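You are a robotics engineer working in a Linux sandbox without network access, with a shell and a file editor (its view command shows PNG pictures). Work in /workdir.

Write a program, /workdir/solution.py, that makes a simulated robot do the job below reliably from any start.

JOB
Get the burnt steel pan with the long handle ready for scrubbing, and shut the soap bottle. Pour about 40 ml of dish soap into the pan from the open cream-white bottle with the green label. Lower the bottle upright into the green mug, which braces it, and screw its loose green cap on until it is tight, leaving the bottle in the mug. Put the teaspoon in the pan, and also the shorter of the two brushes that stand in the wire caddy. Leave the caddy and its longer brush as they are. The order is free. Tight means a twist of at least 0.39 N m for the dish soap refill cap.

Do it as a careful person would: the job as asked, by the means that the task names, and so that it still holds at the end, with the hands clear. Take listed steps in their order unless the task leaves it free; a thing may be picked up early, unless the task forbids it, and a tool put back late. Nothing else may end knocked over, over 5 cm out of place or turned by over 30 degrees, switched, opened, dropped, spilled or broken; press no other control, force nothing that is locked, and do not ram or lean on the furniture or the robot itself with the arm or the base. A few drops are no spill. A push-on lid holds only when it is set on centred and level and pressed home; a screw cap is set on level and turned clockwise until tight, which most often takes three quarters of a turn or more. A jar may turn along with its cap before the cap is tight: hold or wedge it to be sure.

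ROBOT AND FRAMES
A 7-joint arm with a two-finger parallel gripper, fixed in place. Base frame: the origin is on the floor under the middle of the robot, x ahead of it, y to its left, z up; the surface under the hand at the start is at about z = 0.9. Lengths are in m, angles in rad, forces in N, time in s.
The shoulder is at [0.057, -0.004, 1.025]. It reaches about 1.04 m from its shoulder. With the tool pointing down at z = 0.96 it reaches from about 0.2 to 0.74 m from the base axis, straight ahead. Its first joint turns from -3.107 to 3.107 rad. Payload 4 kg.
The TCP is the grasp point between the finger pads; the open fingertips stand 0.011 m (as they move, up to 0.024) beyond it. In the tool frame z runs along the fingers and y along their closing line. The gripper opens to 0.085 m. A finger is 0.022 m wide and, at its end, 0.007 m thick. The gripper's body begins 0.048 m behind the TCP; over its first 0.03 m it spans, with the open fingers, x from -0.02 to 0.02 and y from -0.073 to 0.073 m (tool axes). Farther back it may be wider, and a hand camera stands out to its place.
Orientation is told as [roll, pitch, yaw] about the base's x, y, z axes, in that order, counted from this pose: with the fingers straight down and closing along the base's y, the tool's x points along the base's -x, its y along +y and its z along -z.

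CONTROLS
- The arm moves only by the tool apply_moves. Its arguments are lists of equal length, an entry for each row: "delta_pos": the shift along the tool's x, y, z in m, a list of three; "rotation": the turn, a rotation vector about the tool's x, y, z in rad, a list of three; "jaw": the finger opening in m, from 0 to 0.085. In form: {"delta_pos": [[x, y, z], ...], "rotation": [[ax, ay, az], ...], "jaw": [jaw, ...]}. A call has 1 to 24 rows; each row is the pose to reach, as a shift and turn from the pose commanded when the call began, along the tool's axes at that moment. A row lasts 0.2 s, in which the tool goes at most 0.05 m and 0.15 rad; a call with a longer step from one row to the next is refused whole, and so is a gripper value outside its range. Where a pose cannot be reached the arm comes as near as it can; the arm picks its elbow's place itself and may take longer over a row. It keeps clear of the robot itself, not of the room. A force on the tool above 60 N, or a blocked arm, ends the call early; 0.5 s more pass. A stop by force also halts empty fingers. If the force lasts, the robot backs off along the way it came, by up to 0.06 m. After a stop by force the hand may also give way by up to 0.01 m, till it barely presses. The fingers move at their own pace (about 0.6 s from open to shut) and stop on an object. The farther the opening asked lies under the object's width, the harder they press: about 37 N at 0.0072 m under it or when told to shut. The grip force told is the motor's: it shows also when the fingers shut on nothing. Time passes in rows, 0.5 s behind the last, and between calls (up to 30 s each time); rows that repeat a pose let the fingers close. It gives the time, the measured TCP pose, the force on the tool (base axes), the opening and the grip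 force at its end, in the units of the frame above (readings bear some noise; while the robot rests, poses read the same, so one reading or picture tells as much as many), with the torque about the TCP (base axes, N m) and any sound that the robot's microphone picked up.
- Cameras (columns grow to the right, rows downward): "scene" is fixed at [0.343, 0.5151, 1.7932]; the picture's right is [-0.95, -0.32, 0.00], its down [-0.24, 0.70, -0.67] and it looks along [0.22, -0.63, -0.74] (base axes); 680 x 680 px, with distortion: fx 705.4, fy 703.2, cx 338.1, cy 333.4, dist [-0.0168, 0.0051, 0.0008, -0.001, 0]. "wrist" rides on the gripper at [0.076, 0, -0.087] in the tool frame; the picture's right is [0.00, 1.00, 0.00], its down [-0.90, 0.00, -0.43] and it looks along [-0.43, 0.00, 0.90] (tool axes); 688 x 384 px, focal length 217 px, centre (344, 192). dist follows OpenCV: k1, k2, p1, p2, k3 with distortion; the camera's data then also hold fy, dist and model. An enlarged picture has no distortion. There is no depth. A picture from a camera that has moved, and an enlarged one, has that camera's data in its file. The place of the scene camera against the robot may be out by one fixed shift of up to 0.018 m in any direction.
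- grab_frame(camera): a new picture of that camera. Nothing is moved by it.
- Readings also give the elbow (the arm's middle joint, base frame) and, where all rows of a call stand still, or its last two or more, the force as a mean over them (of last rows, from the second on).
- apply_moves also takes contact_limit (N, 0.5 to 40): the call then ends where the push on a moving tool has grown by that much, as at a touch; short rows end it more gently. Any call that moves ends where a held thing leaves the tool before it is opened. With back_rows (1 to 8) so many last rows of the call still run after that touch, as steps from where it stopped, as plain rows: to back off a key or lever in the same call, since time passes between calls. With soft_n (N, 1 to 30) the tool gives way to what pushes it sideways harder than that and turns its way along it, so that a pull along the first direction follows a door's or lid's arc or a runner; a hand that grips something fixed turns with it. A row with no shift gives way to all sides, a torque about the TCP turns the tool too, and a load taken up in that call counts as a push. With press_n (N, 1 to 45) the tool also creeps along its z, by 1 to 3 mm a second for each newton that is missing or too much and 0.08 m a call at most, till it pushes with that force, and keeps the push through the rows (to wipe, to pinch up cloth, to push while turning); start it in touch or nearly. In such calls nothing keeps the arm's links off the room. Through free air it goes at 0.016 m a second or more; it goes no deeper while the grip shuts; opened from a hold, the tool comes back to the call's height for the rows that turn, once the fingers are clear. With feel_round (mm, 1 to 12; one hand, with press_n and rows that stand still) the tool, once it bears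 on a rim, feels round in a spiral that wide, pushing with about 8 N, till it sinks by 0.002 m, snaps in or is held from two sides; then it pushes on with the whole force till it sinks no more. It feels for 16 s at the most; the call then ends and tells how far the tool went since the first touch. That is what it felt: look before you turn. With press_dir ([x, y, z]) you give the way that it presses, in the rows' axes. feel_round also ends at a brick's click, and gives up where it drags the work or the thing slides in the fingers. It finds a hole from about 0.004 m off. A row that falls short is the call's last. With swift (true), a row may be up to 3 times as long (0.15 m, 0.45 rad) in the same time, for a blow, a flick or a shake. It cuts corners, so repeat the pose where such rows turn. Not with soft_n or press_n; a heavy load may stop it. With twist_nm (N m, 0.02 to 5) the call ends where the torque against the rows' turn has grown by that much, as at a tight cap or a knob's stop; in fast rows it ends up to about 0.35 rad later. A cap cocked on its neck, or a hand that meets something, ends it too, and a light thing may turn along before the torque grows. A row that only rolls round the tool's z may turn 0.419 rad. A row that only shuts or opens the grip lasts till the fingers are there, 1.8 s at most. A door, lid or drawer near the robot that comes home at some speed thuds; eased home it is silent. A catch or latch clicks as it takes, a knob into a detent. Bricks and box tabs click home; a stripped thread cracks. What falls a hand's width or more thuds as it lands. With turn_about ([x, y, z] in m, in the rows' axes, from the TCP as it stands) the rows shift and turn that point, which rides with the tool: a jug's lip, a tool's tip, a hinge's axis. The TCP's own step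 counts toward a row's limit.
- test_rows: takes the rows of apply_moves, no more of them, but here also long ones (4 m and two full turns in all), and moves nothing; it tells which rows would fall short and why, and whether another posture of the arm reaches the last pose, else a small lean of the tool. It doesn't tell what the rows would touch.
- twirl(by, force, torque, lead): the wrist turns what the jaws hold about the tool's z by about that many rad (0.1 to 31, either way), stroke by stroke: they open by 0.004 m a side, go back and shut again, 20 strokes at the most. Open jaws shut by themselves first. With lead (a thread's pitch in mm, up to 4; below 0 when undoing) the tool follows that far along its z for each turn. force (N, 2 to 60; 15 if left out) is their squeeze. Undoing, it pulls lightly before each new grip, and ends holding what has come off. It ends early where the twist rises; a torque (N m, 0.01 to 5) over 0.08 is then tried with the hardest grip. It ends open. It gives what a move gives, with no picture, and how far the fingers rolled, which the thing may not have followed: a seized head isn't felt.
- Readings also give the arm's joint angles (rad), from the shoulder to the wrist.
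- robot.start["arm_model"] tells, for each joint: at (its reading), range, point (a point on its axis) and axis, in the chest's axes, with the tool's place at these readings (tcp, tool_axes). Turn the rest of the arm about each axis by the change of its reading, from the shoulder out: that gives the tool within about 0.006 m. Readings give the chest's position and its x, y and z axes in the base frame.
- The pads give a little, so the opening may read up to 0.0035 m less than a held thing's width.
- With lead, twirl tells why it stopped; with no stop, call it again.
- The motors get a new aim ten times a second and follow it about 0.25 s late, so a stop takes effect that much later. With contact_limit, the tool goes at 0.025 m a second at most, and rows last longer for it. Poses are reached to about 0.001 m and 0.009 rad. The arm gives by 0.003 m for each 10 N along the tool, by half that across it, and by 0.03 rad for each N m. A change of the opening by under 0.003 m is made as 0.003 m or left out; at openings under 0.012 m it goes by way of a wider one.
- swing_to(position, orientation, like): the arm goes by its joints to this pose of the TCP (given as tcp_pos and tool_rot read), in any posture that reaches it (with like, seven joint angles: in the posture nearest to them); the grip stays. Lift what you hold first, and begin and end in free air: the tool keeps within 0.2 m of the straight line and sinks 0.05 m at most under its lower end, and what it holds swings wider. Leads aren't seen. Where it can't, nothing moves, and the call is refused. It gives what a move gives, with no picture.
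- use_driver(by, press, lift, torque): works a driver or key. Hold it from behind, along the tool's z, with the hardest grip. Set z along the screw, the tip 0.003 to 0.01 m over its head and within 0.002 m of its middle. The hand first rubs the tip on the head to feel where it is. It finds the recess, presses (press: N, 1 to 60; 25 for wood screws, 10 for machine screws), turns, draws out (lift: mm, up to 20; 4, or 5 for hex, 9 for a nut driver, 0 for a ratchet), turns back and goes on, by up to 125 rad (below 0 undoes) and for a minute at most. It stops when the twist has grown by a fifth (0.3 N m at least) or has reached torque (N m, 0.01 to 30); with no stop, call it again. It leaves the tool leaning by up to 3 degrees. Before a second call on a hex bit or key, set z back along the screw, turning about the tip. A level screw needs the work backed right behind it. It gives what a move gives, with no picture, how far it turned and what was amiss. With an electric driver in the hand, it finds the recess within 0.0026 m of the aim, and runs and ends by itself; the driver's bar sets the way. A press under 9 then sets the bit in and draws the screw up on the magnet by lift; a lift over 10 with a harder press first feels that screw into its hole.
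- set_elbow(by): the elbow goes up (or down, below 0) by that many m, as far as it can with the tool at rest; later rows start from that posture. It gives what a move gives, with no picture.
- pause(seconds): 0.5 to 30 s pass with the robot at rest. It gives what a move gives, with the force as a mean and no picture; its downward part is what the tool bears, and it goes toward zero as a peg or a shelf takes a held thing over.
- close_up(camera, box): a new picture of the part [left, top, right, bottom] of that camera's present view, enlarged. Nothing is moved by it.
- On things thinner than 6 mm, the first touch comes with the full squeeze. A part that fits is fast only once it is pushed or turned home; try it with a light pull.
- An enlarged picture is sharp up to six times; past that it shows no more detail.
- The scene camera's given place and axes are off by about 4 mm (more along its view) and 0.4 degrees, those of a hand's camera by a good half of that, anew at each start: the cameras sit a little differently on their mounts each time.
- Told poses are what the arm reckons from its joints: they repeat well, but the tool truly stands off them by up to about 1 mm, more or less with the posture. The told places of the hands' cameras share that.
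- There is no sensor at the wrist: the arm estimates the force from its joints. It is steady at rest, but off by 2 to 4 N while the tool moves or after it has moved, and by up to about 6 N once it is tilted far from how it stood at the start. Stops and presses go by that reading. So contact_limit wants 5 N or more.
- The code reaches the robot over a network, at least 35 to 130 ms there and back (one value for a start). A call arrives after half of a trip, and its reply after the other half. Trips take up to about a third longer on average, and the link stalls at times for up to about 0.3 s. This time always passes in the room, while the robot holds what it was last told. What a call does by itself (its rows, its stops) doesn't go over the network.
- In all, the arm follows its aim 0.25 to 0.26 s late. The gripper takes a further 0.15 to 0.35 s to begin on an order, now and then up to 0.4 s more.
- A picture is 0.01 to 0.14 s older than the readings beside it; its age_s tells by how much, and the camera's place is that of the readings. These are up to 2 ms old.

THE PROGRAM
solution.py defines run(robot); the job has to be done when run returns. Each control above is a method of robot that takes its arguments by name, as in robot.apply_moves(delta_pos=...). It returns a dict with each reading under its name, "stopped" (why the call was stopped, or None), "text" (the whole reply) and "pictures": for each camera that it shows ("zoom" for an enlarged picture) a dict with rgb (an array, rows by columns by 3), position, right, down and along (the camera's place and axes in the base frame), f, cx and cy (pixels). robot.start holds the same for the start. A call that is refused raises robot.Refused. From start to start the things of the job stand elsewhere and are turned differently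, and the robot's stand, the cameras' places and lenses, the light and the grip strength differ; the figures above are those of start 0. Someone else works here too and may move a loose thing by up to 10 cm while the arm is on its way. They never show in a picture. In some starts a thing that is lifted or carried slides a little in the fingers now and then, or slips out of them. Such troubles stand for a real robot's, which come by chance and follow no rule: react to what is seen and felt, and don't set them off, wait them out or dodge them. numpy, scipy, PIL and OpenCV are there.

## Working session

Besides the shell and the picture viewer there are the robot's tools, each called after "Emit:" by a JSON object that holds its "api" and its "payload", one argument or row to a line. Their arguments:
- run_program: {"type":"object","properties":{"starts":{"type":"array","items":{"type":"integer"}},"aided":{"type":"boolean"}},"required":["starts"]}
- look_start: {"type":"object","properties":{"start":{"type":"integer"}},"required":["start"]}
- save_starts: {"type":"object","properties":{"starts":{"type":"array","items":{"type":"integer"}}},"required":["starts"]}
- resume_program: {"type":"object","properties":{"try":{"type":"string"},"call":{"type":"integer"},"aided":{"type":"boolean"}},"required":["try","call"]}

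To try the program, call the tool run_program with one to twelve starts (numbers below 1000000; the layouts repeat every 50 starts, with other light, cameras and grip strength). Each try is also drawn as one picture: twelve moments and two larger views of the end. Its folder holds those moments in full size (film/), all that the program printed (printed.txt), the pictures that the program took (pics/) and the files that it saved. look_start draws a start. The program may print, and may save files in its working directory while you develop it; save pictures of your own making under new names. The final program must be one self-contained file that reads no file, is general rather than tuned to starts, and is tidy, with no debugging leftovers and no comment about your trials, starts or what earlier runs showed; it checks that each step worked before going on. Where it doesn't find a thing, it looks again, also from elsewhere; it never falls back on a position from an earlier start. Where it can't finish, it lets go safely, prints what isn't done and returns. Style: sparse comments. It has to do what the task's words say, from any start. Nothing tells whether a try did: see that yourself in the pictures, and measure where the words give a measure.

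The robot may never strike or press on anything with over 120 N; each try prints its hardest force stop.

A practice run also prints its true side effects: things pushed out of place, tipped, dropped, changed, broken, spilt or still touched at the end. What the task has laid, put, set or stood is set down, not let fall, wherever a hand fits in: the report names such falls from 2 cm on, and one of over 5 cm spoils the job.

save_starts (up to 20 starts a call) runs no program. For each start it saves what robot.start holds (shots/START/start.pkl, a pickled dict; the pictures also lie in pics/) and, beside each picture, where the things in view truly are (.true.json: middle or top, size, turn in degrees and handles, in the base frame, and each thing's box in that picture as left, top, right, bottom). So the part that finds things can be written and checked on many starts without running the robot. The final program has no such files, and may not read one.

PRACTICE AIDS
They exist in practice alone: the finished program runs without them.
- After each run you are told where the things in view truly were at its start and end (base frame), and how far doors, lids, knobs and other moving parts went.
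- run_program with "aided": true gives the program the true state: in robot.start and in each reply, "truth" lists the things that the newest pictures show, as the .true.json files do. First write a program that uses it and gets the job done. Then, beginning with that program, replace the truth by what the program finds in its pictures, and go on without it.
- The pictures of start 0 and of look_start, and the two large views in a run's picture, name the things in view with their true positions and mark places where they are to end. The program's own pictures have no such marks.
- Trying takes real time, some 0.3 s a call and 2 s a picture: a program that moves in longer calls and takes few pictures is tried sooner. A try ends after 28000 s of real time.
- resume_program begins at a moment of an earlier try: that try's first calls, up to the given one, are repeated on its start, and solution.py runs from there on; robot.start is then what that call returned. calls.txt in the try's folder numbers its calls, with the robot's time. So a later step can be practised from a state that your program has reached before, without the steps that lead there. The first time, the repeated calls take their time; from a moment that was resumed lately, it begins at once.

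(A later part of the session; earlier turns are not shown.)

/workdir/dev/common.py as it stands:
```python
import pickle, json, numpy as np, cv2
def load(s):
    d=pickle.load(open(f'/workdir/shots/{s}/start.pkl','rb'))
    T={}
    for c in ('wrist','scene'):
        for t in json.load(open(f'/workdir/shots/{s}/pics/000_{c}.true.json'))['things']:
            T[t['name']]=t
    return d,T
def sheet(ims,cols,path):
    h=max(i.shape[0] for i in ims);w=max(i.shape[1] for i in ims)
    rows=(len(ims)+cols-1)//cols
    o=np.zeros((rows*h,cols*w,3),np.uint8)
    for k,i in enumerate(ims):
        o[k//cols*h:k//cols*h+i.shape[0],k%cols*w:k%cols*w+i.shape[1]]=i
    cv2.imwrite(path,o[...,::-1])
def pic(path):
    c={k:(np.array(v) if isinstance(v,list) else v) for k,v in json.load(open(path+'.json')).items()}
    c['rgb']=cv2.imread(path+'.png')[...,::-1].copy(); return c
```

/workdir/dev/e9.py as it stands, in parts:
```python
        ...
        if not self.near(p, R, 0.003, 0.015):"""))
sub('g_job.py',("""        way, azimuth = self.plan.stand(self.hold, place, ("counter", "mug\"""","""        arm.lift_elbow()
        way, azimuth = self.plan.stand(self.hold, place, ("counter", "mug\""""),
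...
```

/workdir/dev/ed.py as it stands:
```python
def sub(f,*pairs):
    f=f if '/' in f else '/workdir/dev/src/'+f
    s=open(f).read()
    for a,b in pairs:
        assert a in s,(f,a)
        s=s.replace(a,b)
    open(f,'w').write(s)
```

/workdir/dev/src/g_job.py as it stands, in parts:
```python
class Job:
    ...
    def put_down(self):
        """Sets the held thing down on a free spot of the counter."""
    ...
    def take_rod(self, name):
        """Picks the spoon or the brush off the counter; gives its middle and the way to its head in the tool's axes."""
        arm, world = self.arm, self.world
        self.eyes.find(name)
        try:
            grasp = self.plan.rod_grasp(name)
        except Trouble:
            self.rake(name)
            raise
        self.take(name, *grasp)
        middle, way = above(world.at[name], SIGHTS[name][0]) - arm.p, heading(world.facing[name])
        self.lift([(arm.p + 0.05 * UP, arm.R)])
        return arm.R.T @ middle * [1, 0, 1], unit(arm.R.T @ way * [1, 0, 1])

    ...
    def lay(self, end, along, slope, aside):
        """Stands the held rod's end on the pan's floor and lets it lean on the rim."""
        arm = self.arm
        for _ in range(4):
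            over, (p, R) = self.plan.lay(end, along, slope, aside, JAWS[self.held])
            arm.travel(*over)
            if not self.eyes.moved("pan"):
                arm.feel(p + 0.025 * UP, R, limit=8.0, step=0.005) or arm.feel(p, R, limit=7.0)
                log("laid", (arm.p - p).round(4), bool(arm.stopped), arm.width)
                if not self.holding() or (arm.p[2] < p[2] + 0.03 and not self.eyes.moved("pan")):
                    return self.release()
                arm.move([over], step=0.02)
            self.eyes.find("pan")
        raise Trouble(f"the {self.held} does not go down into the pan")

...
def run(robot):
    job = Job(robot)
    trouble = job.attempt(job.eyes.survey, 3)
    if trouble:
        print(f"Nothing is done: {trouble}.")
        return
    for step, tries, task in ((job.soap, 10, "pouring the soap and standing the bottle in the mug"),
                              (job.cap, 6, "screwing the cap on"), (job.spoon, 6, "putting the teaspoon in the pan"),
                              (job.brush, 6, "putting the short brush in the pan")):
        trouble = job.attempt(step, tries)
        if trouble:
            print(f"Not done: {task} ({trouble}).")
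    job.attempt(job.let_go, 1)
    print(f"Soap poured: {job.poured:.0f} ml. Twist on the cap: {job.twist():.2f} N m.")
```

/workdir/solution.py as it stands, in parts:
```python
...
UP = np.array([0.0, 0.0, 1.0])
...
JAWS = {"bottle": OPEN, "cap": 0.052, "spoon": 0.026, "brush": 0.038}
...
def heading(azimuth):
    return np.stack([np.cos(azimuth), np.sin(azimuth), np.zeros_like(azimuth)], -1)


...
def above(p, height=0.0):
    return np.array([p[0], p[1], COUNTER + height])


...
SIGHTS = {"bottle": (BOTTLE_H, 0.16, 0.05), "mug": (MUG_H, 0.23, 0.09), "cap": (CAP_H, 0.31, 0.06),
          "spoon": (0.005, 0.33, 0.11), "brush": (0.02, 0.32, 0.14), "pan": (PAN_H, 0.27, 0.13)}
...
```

View /workdir/view/a.png

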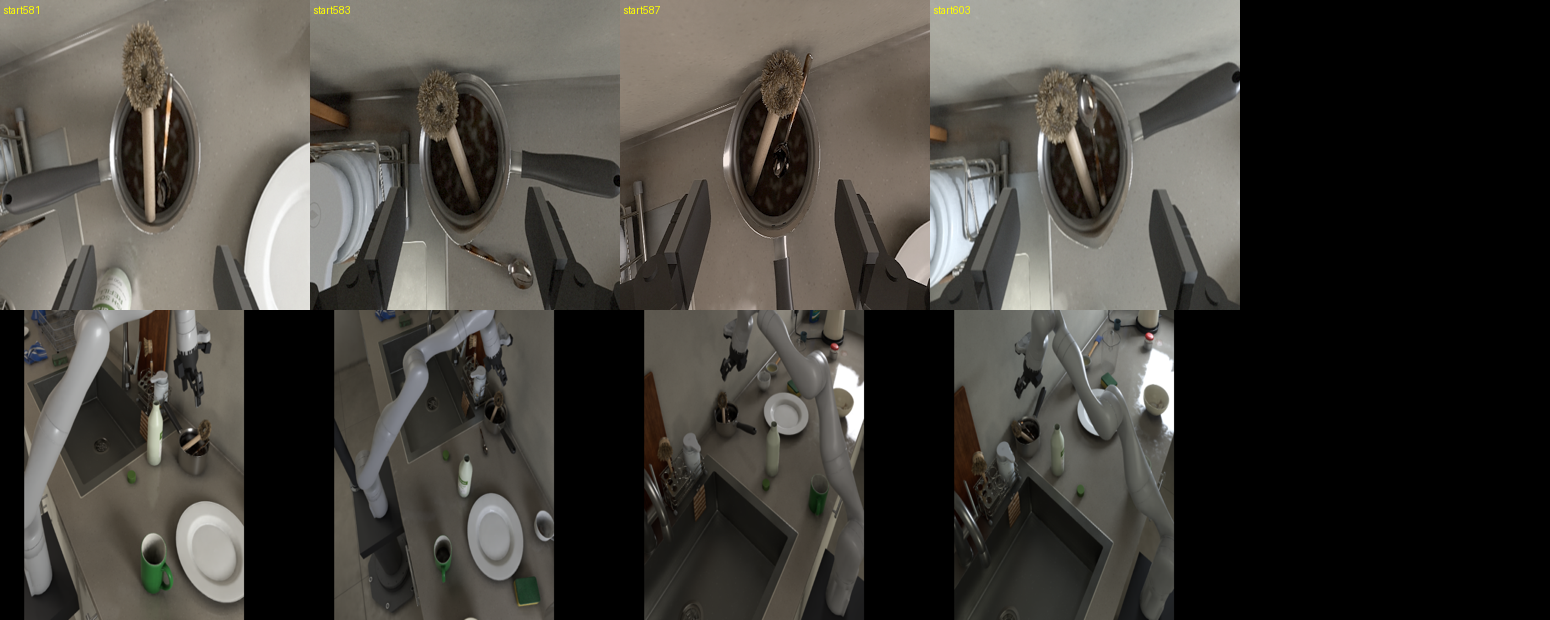

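```bash
cd /workdir/dev; python3 - <<'E'
from ed import *
sub('g_job.py',('''            over, (p, R) = self.plan.lay(end, along, slope, aside, JAWS[self.held])
''','''            try:
                over, (p, R) = self.plan.lay(end, along, slope, aside, JAWS[self.held])
            except Trouble:
                self.put_down()
                raise
'''),('''        middle, way = above(world.at[name], SIGHTS[name][0]) - arm.p, heading(world.facing[name])
''','''        # The brush rests on its heavy head, with its handle in the air.
        height, dip = (0.028, 0.25) if name == "brush" else (0.005, 0.0)
        middle, way = above(world.at[name], height) - arm.p, heading(world.facing[name]) - dip * UP
'''),('(job.spoon, 6,','(job.spoon, 8,'),('(job.brush, 6,','(job.brush, 8,'))
E
cat src/[a-g]_*.py rec.py xdrag.py > ../solution.py
```

```text
(no output)
```

Emit:
{"api": "run_program", "payload": {
  "starts": [581,583,587,582],
  "aided": true
}}

```text
start 581: the program ran to its end; ended at 555 s after 276 calls; force stops 0; side effects: none; picture: runs/055_start581/film.png
truly, at the start (base frame, m): dish soap refill bottle middle [0.618, -0.038, 0.995], turned 65.0 degrees; burnt milk pan middle [0.763, -0.075, 0.949], turned 90.0 degrees; used mug middle [0.36, -0.362, 0.947], turned -80.0 degrees; used teaspoon middle [0.484, -0.175, 0.907], turned 61.0 degrees; coconut fibre pot brush middle [0.762, 0.235, 1.004], turned 130.0 degrees; dish soap refill cap middle [0.48, -0.05, 0.909], turned -90.0 degrees
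truly, at the end (base frame, m): dish soap refill bottle middle [0.614, -0.038, 0.995], turned 57.0 degrees; burnt milk pan middle [0.766, -0.084, 0.949], turned 79.0 degrees; used mug middle [0.36, -0.362, 0.947], turned -80.0 degrees; used teaspoon middle [0.748, -0.175, 0.941], turned 164.0 degrees; coconut fibre pot brush middle [0.76, -0.156, 0.96], turned -120.0 degrees; soap pump middle [0.791, 0.127, 1.051], slid to -0.0 (shut 0.0, open 0.011); pump collar middle [0.798, 0.126, 0.985], turned -91.0 degrees; soap dispenser middle [0.798, 0.126, 0.98], turned -91.0 degrees; dish soap refill cap middle [0.48, -0.05, 0.909], turned -90.0 degrees; wire hanging clip middle [0.747, 0.167, 0.935], turned -90.0 degrees; clip jaw middle [0.723, 0.166, 0.924], turned to -0.0 degrees (shut -20.0, open 24.0); greasy dinner plate middle [0.575, -0.42, 0.912], turned -90.0 degrees; wire sink caddy middle [0.805, 0.184, 0.958], turned -90.0 degrees; wooden dish brush middle [0.81, 0.24, 1.03], turned 146.0 degrees; striped knitted scrubber middle [0.729, 0.17, 0.86], its own corners [[0.726, 0.213, 0.813], [0.727, 0.138, 0.805], [0.735, 0.127, 0.906], [0.727, 0.201, 0.915]], 14% lying open; used teacup middle [0.8, -0.515, 0.931], turned -60.0 degrees
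truly, parts that move: tap spout turns from 0 (shut) to 55 (open) degrees: 0 at the start, 0 to 0 on the way, 0 at the end; soap pump slides from 0 (shut) to 11 (open) mm: -0 at the start, -0 to -0 on the way, -0 at the end; cutlery unit drawer slides from 0 (shut) to 565 (open) mm: 0 at the start, 0 to 0 on the way, 0 at the end; clip jaw turns from -20 (shut) to 24 (open) degrees: -0 at the start, -0 to -0 on the way, -0 at the end; tap lever turns from 0 (shut) to 18 (open) degrees: 0 at the start, 0 to 0 on the way, 0 at the end; tap heat hub turns from 0 (shut) to 70 (open) degrees: -0 at the start, -0 to -0 on the way, -0 at the end
JUMP 62 s1/beside:spoon/feel/go spoon [0.665, -0.253, 0.907] [0.696, -0.225, 0.907] 1
The spoon step was broken off: there is no room for the hand.
The spoon step was broken off: there is no room for the hand.
The spoon step was broken off: the spoon was not where the hand went for it.
JUMP 162 b1/beside:brush/release/grip brush [0.649, -0.249, 0.921] [0.644, -0.235, 0.932] 116
JUMP 168 b1/beside:brush/feel/go brush [0.644, -0.235, 0.932] [0.663, -0.199, 0.932] 116
The brush step was broken off: there is no room for the hand.
The brush step was broken off: the brush was not where the hand went for it.

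start 583: the program ran to its end; ended at 503 s after 253 calls; force stops 0; side effects: none; picture: runs/055_start583/film.png
truly, at the start (base frame, m): dish soap refill bottle middle [0.514, -0.212, 0.995], turned -72.0 degrees; burnt milk pan middle [0.815, -0.1, 0.949], turned -98.0 degrees; used mug middle [0.308, -0.397, 0.947], turned -111.0 degrees; used teaspoon middle [0.683, -0.196, 0.907], turned -100.0 degrees; coconut fibre pot brush middle [0.763, 0.235, 1.004], turned 130.0 degrees; dish soap refill cap middle [0.48, -0.05, 0.909], turned -90.0 degrees
truly, at the end (base frame, m): dish soap refill bottle middle [0.514, -0.212, 0.995], turned -72.0 degrees; burnt milk pan middle [0.814, -0.097, 0.949], turned -84.0 degrees; used mug middle [0.308, -0.397, 0.947], turned -111.0 degrees; used teaspoon middle [0.805, -0.041, 0.943], turned -23.0 degrees; coconut fibre pot brush middle [0.82, -0.01, 0.962], turned 148.0 degrees; soap pump middle [0.791, 0.127, 1.051], slid to -0.0 (shut 0.0, open 0.011); pump collar middle [0.798, 0.126, 0.985], turned -91.0 degrees; soap dispenser middle [0.798, 0.126, 0.98], turned -91.0 degrees; wooden dish brush middle [0.81, 0.24, 1.03], turned 145.0 degrees; wire hanging clip middle [0.747, 0.167, 0.935], turned -90.0 degrees; wire sink caddy middle [0.805, 0.184, 0.958], turned -90.0 degrees; clip jaw middle [0.723, 0.166, 0.924], turned to -0.0 degrees (shut -20.0, open 24.0); wooden chopping board middle [0.881, 0.31, 1.093], turned -90.0 degrees; striped knitted scrubber middle [0.729, 0.17, 0.86], its own corners [[0.726, 0.213, 0.813], [0.727, 0.138, 0.805], [0.735, 0.127, 0.906], [0.727, 0.201, 0.915]], 14% lying open; tap lever middle [0.782, 0.33, 1.033], turned to 0.0 degrees (shut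 0.0, open 18.0); dish soap refill cap middle [0.48, -0.05, 0.909], turned -90.0 degrees
truly, parts that move: tap spout turns from 0 (shut) to 55 (open) degrees: 0 at the start, 0 to 0 on the way, 0 at the end; soap pump slides from 0 (shut) to 11 (open) mm: -0 at the start, -0 to -0 on the way, -0 at the end; cutlery unit drawer slides from 0 (shut) to 565 (open) mm: 0 at the start, 0 to 0 on the way, 0 at the end; clip jaw turns from -20 (shut) to 24 (open) degrees: -0 at the start, -0 to -0 on the way, -0 at the end; tap lever turns from 0 (shut) to 18 (open) degrees: 0 at the start, 0 to 0 on the way, 0 at the end; tap heat hub turns from 0 (shut) to 70 (open) degrees: -0 at the start, -0 to -0 on the way, -0 at the end
JUMP 58 s1/beside:spoon/feel/go spoon [0.707, -0.098, 0.907] [0.754, -0.077, 0.907] 13
The spoon step was broken off: there is no room for the hand.
JUMP 131 b1/beside:brush/release/grip brush [0.701, -0.12, 0.925] [0.697, -0.106, 0.932] 116
JUMP 137 b1/beside:brush/feel/go brush [0.697, -0.106, 0.932] [0.715, -0.067, 0.932] 116
The brush step was broken off: there is no room for the hand.
The brush step was broken off: the brush did not come up with the hand.

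start 587: the program ran to its end; ended at 533 s after 268 calls; force stops 0; side effects: none; picture: runs/055_start587/film.png
truly, at the start (base frame, m): dish soap refill bottle middle [0.496, -0.13, 0.995], turned -10.0 degrees; burnt milk pan middle [0.757, -0.146, 0.949], turned 170.0 degrees; used mug middle [0.237, -0.11, 0.947], turned 111.0 degrees; used teaspoon middle [0.484, -0.203, 0.907], turned 175.0 degrees; coconut fibre pot brush middle [0.763, 0.235, 1.004], turned 130.0 degrees; dish soap refill cap middle [0.48, -0.05, 0.909], turned -90.0 degrees
truly, at the end (base frame, m): dish soap refill bottle middle [0.496, -0.13, 0.995], turned -10.0 degrees; burnt milk pan middle [0.755, -0.148, 0.949], turned 174.0 degrees; used mug middle [0.237, -0.11, 0.947], turned 111.0 degrees; used teaspoon middle [0.758, -0.109, 0.907], turned -145.0 degrees; coconut fibre pot brush middle [0.843, -0.161, 0.957], turned 93.0 degrees; soap pump middle [0.791, 0.127, 1.051], slid to -0.0 (shut 0.0, open 0.011); pump collar middle [0.798, 0.127, 0.985], turned -91.0 degrees; soap dispenser middle [0.798, 0.127, 0.98], turned -91.0 degrees; wire hanging clip middle [0.746, 0.168, 0.935], turned -90.0 degrees; dish soap refill cap middle [0.48, -0.05, 0.909], turned -90.0 degrees; clip jaw middle [0.722, 0.167, 0.924], turned to -0.0 degrees (shut -20.0, open 24.0); wooden dish brush middle [0.809, 0.241, 1.03], turned 146.0 degrees; wire sink caddy middle [0.805, 0.185, 0.958], turned -90.0 degrees; greasy dinner plate middle [0.575, -0.42, 0.912], turned -90.0 degrees; used teacup middle [0.8, -0.515, 0.931], turned -60.0 degrees; striped knitted scrubber middle [0.729, 0.17, 0.86], its own corners [[0.726, 0.214, 0.813], [0.728, 0.138, 0.805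], [0.735, 0.127, 0.906], [0.727, 0.201, 0.914]], 13% lying open
truly, parts that move: tap spout turns from 0 (shut) to 55 (open) degrees: 0 at the start, 0 to 0 on the way, 0 at the end; soap pump slides from 0 (shut) to 11 (open) mm: -0 at the start, -0 to -0 on the way, -0 at the end; clip jaw turns from -20 (shut) to 24 (open) degrees: -0 at the start, -0 to -0 on the way, -0 at the end; cutlery unit drawer slides from 0 (shut) to 565 (open) mm: 0 at the start, 0 to 0 on the way, 0 at the end; tap lever turns from 0 (shut) to 18 (open) degrees: 0 at the start, 0 to 0 on the way, 0 at the end; tap heat hub turns from 0 (shut) to 70 (open) degrees: -0 at the start, -0 to -0 on the way, -0 at the end
The s1 step was broken off: there is no room for the hand.
JUMP 69 s1/beside:spoon/feel/go spoon [0.718, -0.072, 0.907] [0.758, -0.109, 0.907] 13
The spoon step was broken off: there is no room for the hand.
The spoon step was broken off: there is no room for the hand.
The spoon step was broken off: there is no room for the hand.
The spoon step was broken off: there is no room for the hand.
The spoon step was broken off: there is no room for the hand.
The spoon step was broken off: there is no room for the hand.
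JUMP 138 b1/beside:brush/release/grip brush [0.724, -0.06, 0.926] [0.74, -0.057, 0.932] 116
JUMP 145 b1/beside:brush/feel/go brush [0.74, -0.057, 0.932] [0.78, -0.067, 0.932] 116
The brush step was broken off: there is no room for the hand.
The brush step was broken off: there is no room for the hand.
The brush step was broken off: the brush was not where the hand went for it.

start 582: the program ran to its end; ended at 366 s after 182 calls; force stops 0; side effects: none; picture: runs/055_start582/film.png
truly, at the start (base frame, m): dish soap refill bottle middle [0.672, -0.126, 0.995], turned 125.0 degrees; burnt milk pan middle [0.877, -0.239, 0.949], turned -80.0 degrees; used mug middle [0.366, -0.36, 0.947], turned 88.0 degrees; used teaspoon middle [0.647, -0.264, 0.907], turned 38.0 degrees; coconut fibre pot brush middle [0.813, 0.135, 1.004], turned 130.0 degrees; dish soap refill cap middle [0.53, -0.15, 0.909], turned -90.0 degrees
truly, at the end (base frame, m): dish soap refill bottle middle [0.672, -0.126, 0.995], turned 125.0 degrees; burnt milk pan middle [0.876, -0.237, 0.949], turned -79.0 degrees; used mug middle [0.366, -0.36, 0.947], turned 88.0 degrees; used teaspoon middle [0.879, -0.179, 0.944], turned -169.0 degrees; coconut fibre pot brush middle [0.874, -0.166, 0.963], turned -179.0 degrees; soap pump middle [0.841, 0.028, 1.051], slid to -0.0 (shut 0.0, open 0.011); pump collar middle [0.848, 0.028, 0.985], turned -91.0 degrees; soap dispenser middle [0.848, 0.028, 0.98], turned -91.0 degrees; wooden dish brush middle [0.86, 0.142, 1.03], turned 145.0 degrees; wire hanging clip middle [0.796, 0.068, 0.935], turned -90.0 degrees; clip jaw middle [0.772, 0.067, 0.924], turned to -0.0 degrees (shut -20.0, open 24.0); wire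 sink caddy middle [0.855, 0.085, 0.958], turned -90.0 degrees; dish soap refill cap middle [0.53, -0.15, 0.909], turned -90.0 degrees; striped knitted scrubber middle [0.779, 0.07, 0.86], its own corners [[0.776, 0.114, 0.813], [0.778, 0.038, 0.805], [0.785, 0.028, 0.906], [0.777, 0.102, 0.914]], 13% lying open; wooden chopping board middle [0.931, 0.21, 1.093], turned -90.0 degrees; tap lever middle [0.832, 0.23, 1.033], turned to 0.0 degrees (shut 0.0, open 18.0)
truly, parts that move: tap spout turns from 0 (shut) to 55 (open) degrees: 0 at the start, 0 to 0 on the way, 0 at the end; cutlery unit drawer slides from 0 (shut) to 565 (open) mm: 0 at the start, 0 to 0 on the way, 0 at the end; soap pump slides from 0 (shut) to 11 (open) mm: -0 at the start, -0 to -0 on the way, -0 at the end; clip jaw turns from -20 (shut) to 24 (open) degrees: -0 at the start, -0 to -0 on the way, -0 at the end; tap lever turns from 0 (shut) to 18 (open) degrees: 0 at the start, 0 to 0 on the way, 0 at the end; tap heat hub turns from 0 (shut) to 70 (open) degrees: -0 at the start, -0 to -0 on the way, -0 at the end
The s1 step was broken off: there is no room for the hand.
The s1 step was broken off: there is no room for the hand.
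The s1 step was broken off: there is no room for the hand.
The b1 step was broken off: there is no room for the hand.
JUMP 136 let_go/put_down/release/grip brush [0.643, -0.257, 0.923] [0.655, -0.264, 0.932] 116
```

```bash
cd /workdir/dev; timeout 550 python3 fake.py 'range(50)' x | cut -c1-200; python3 fin.py; cp ../solution.py final_056.py; rm -rf src_056; cp -r src src_056; wc -l ../solution.py; awk 'length>130' ../solution.py | head
```

```text
2050 lines; longest [(125, 1240), (126, 395), (126, 1146), (126, 1265), (127, 701), (127, 885), (128, 1259), (132, 1580)]
unused local green {'lightness'}
unused local mug_green {'lightness'}
unused local tan {'lightness'}
unused local light {'over_red', 'over_blue'}
unused fn run
2050 ../solution.py
        for offset, swivel, tilt in itertools.product((0, 0.03, -0.03, 0.06, -0.06), np.arange(8) * np.pi / 4, (0, 0.3, -0.3, 0.6)):
```

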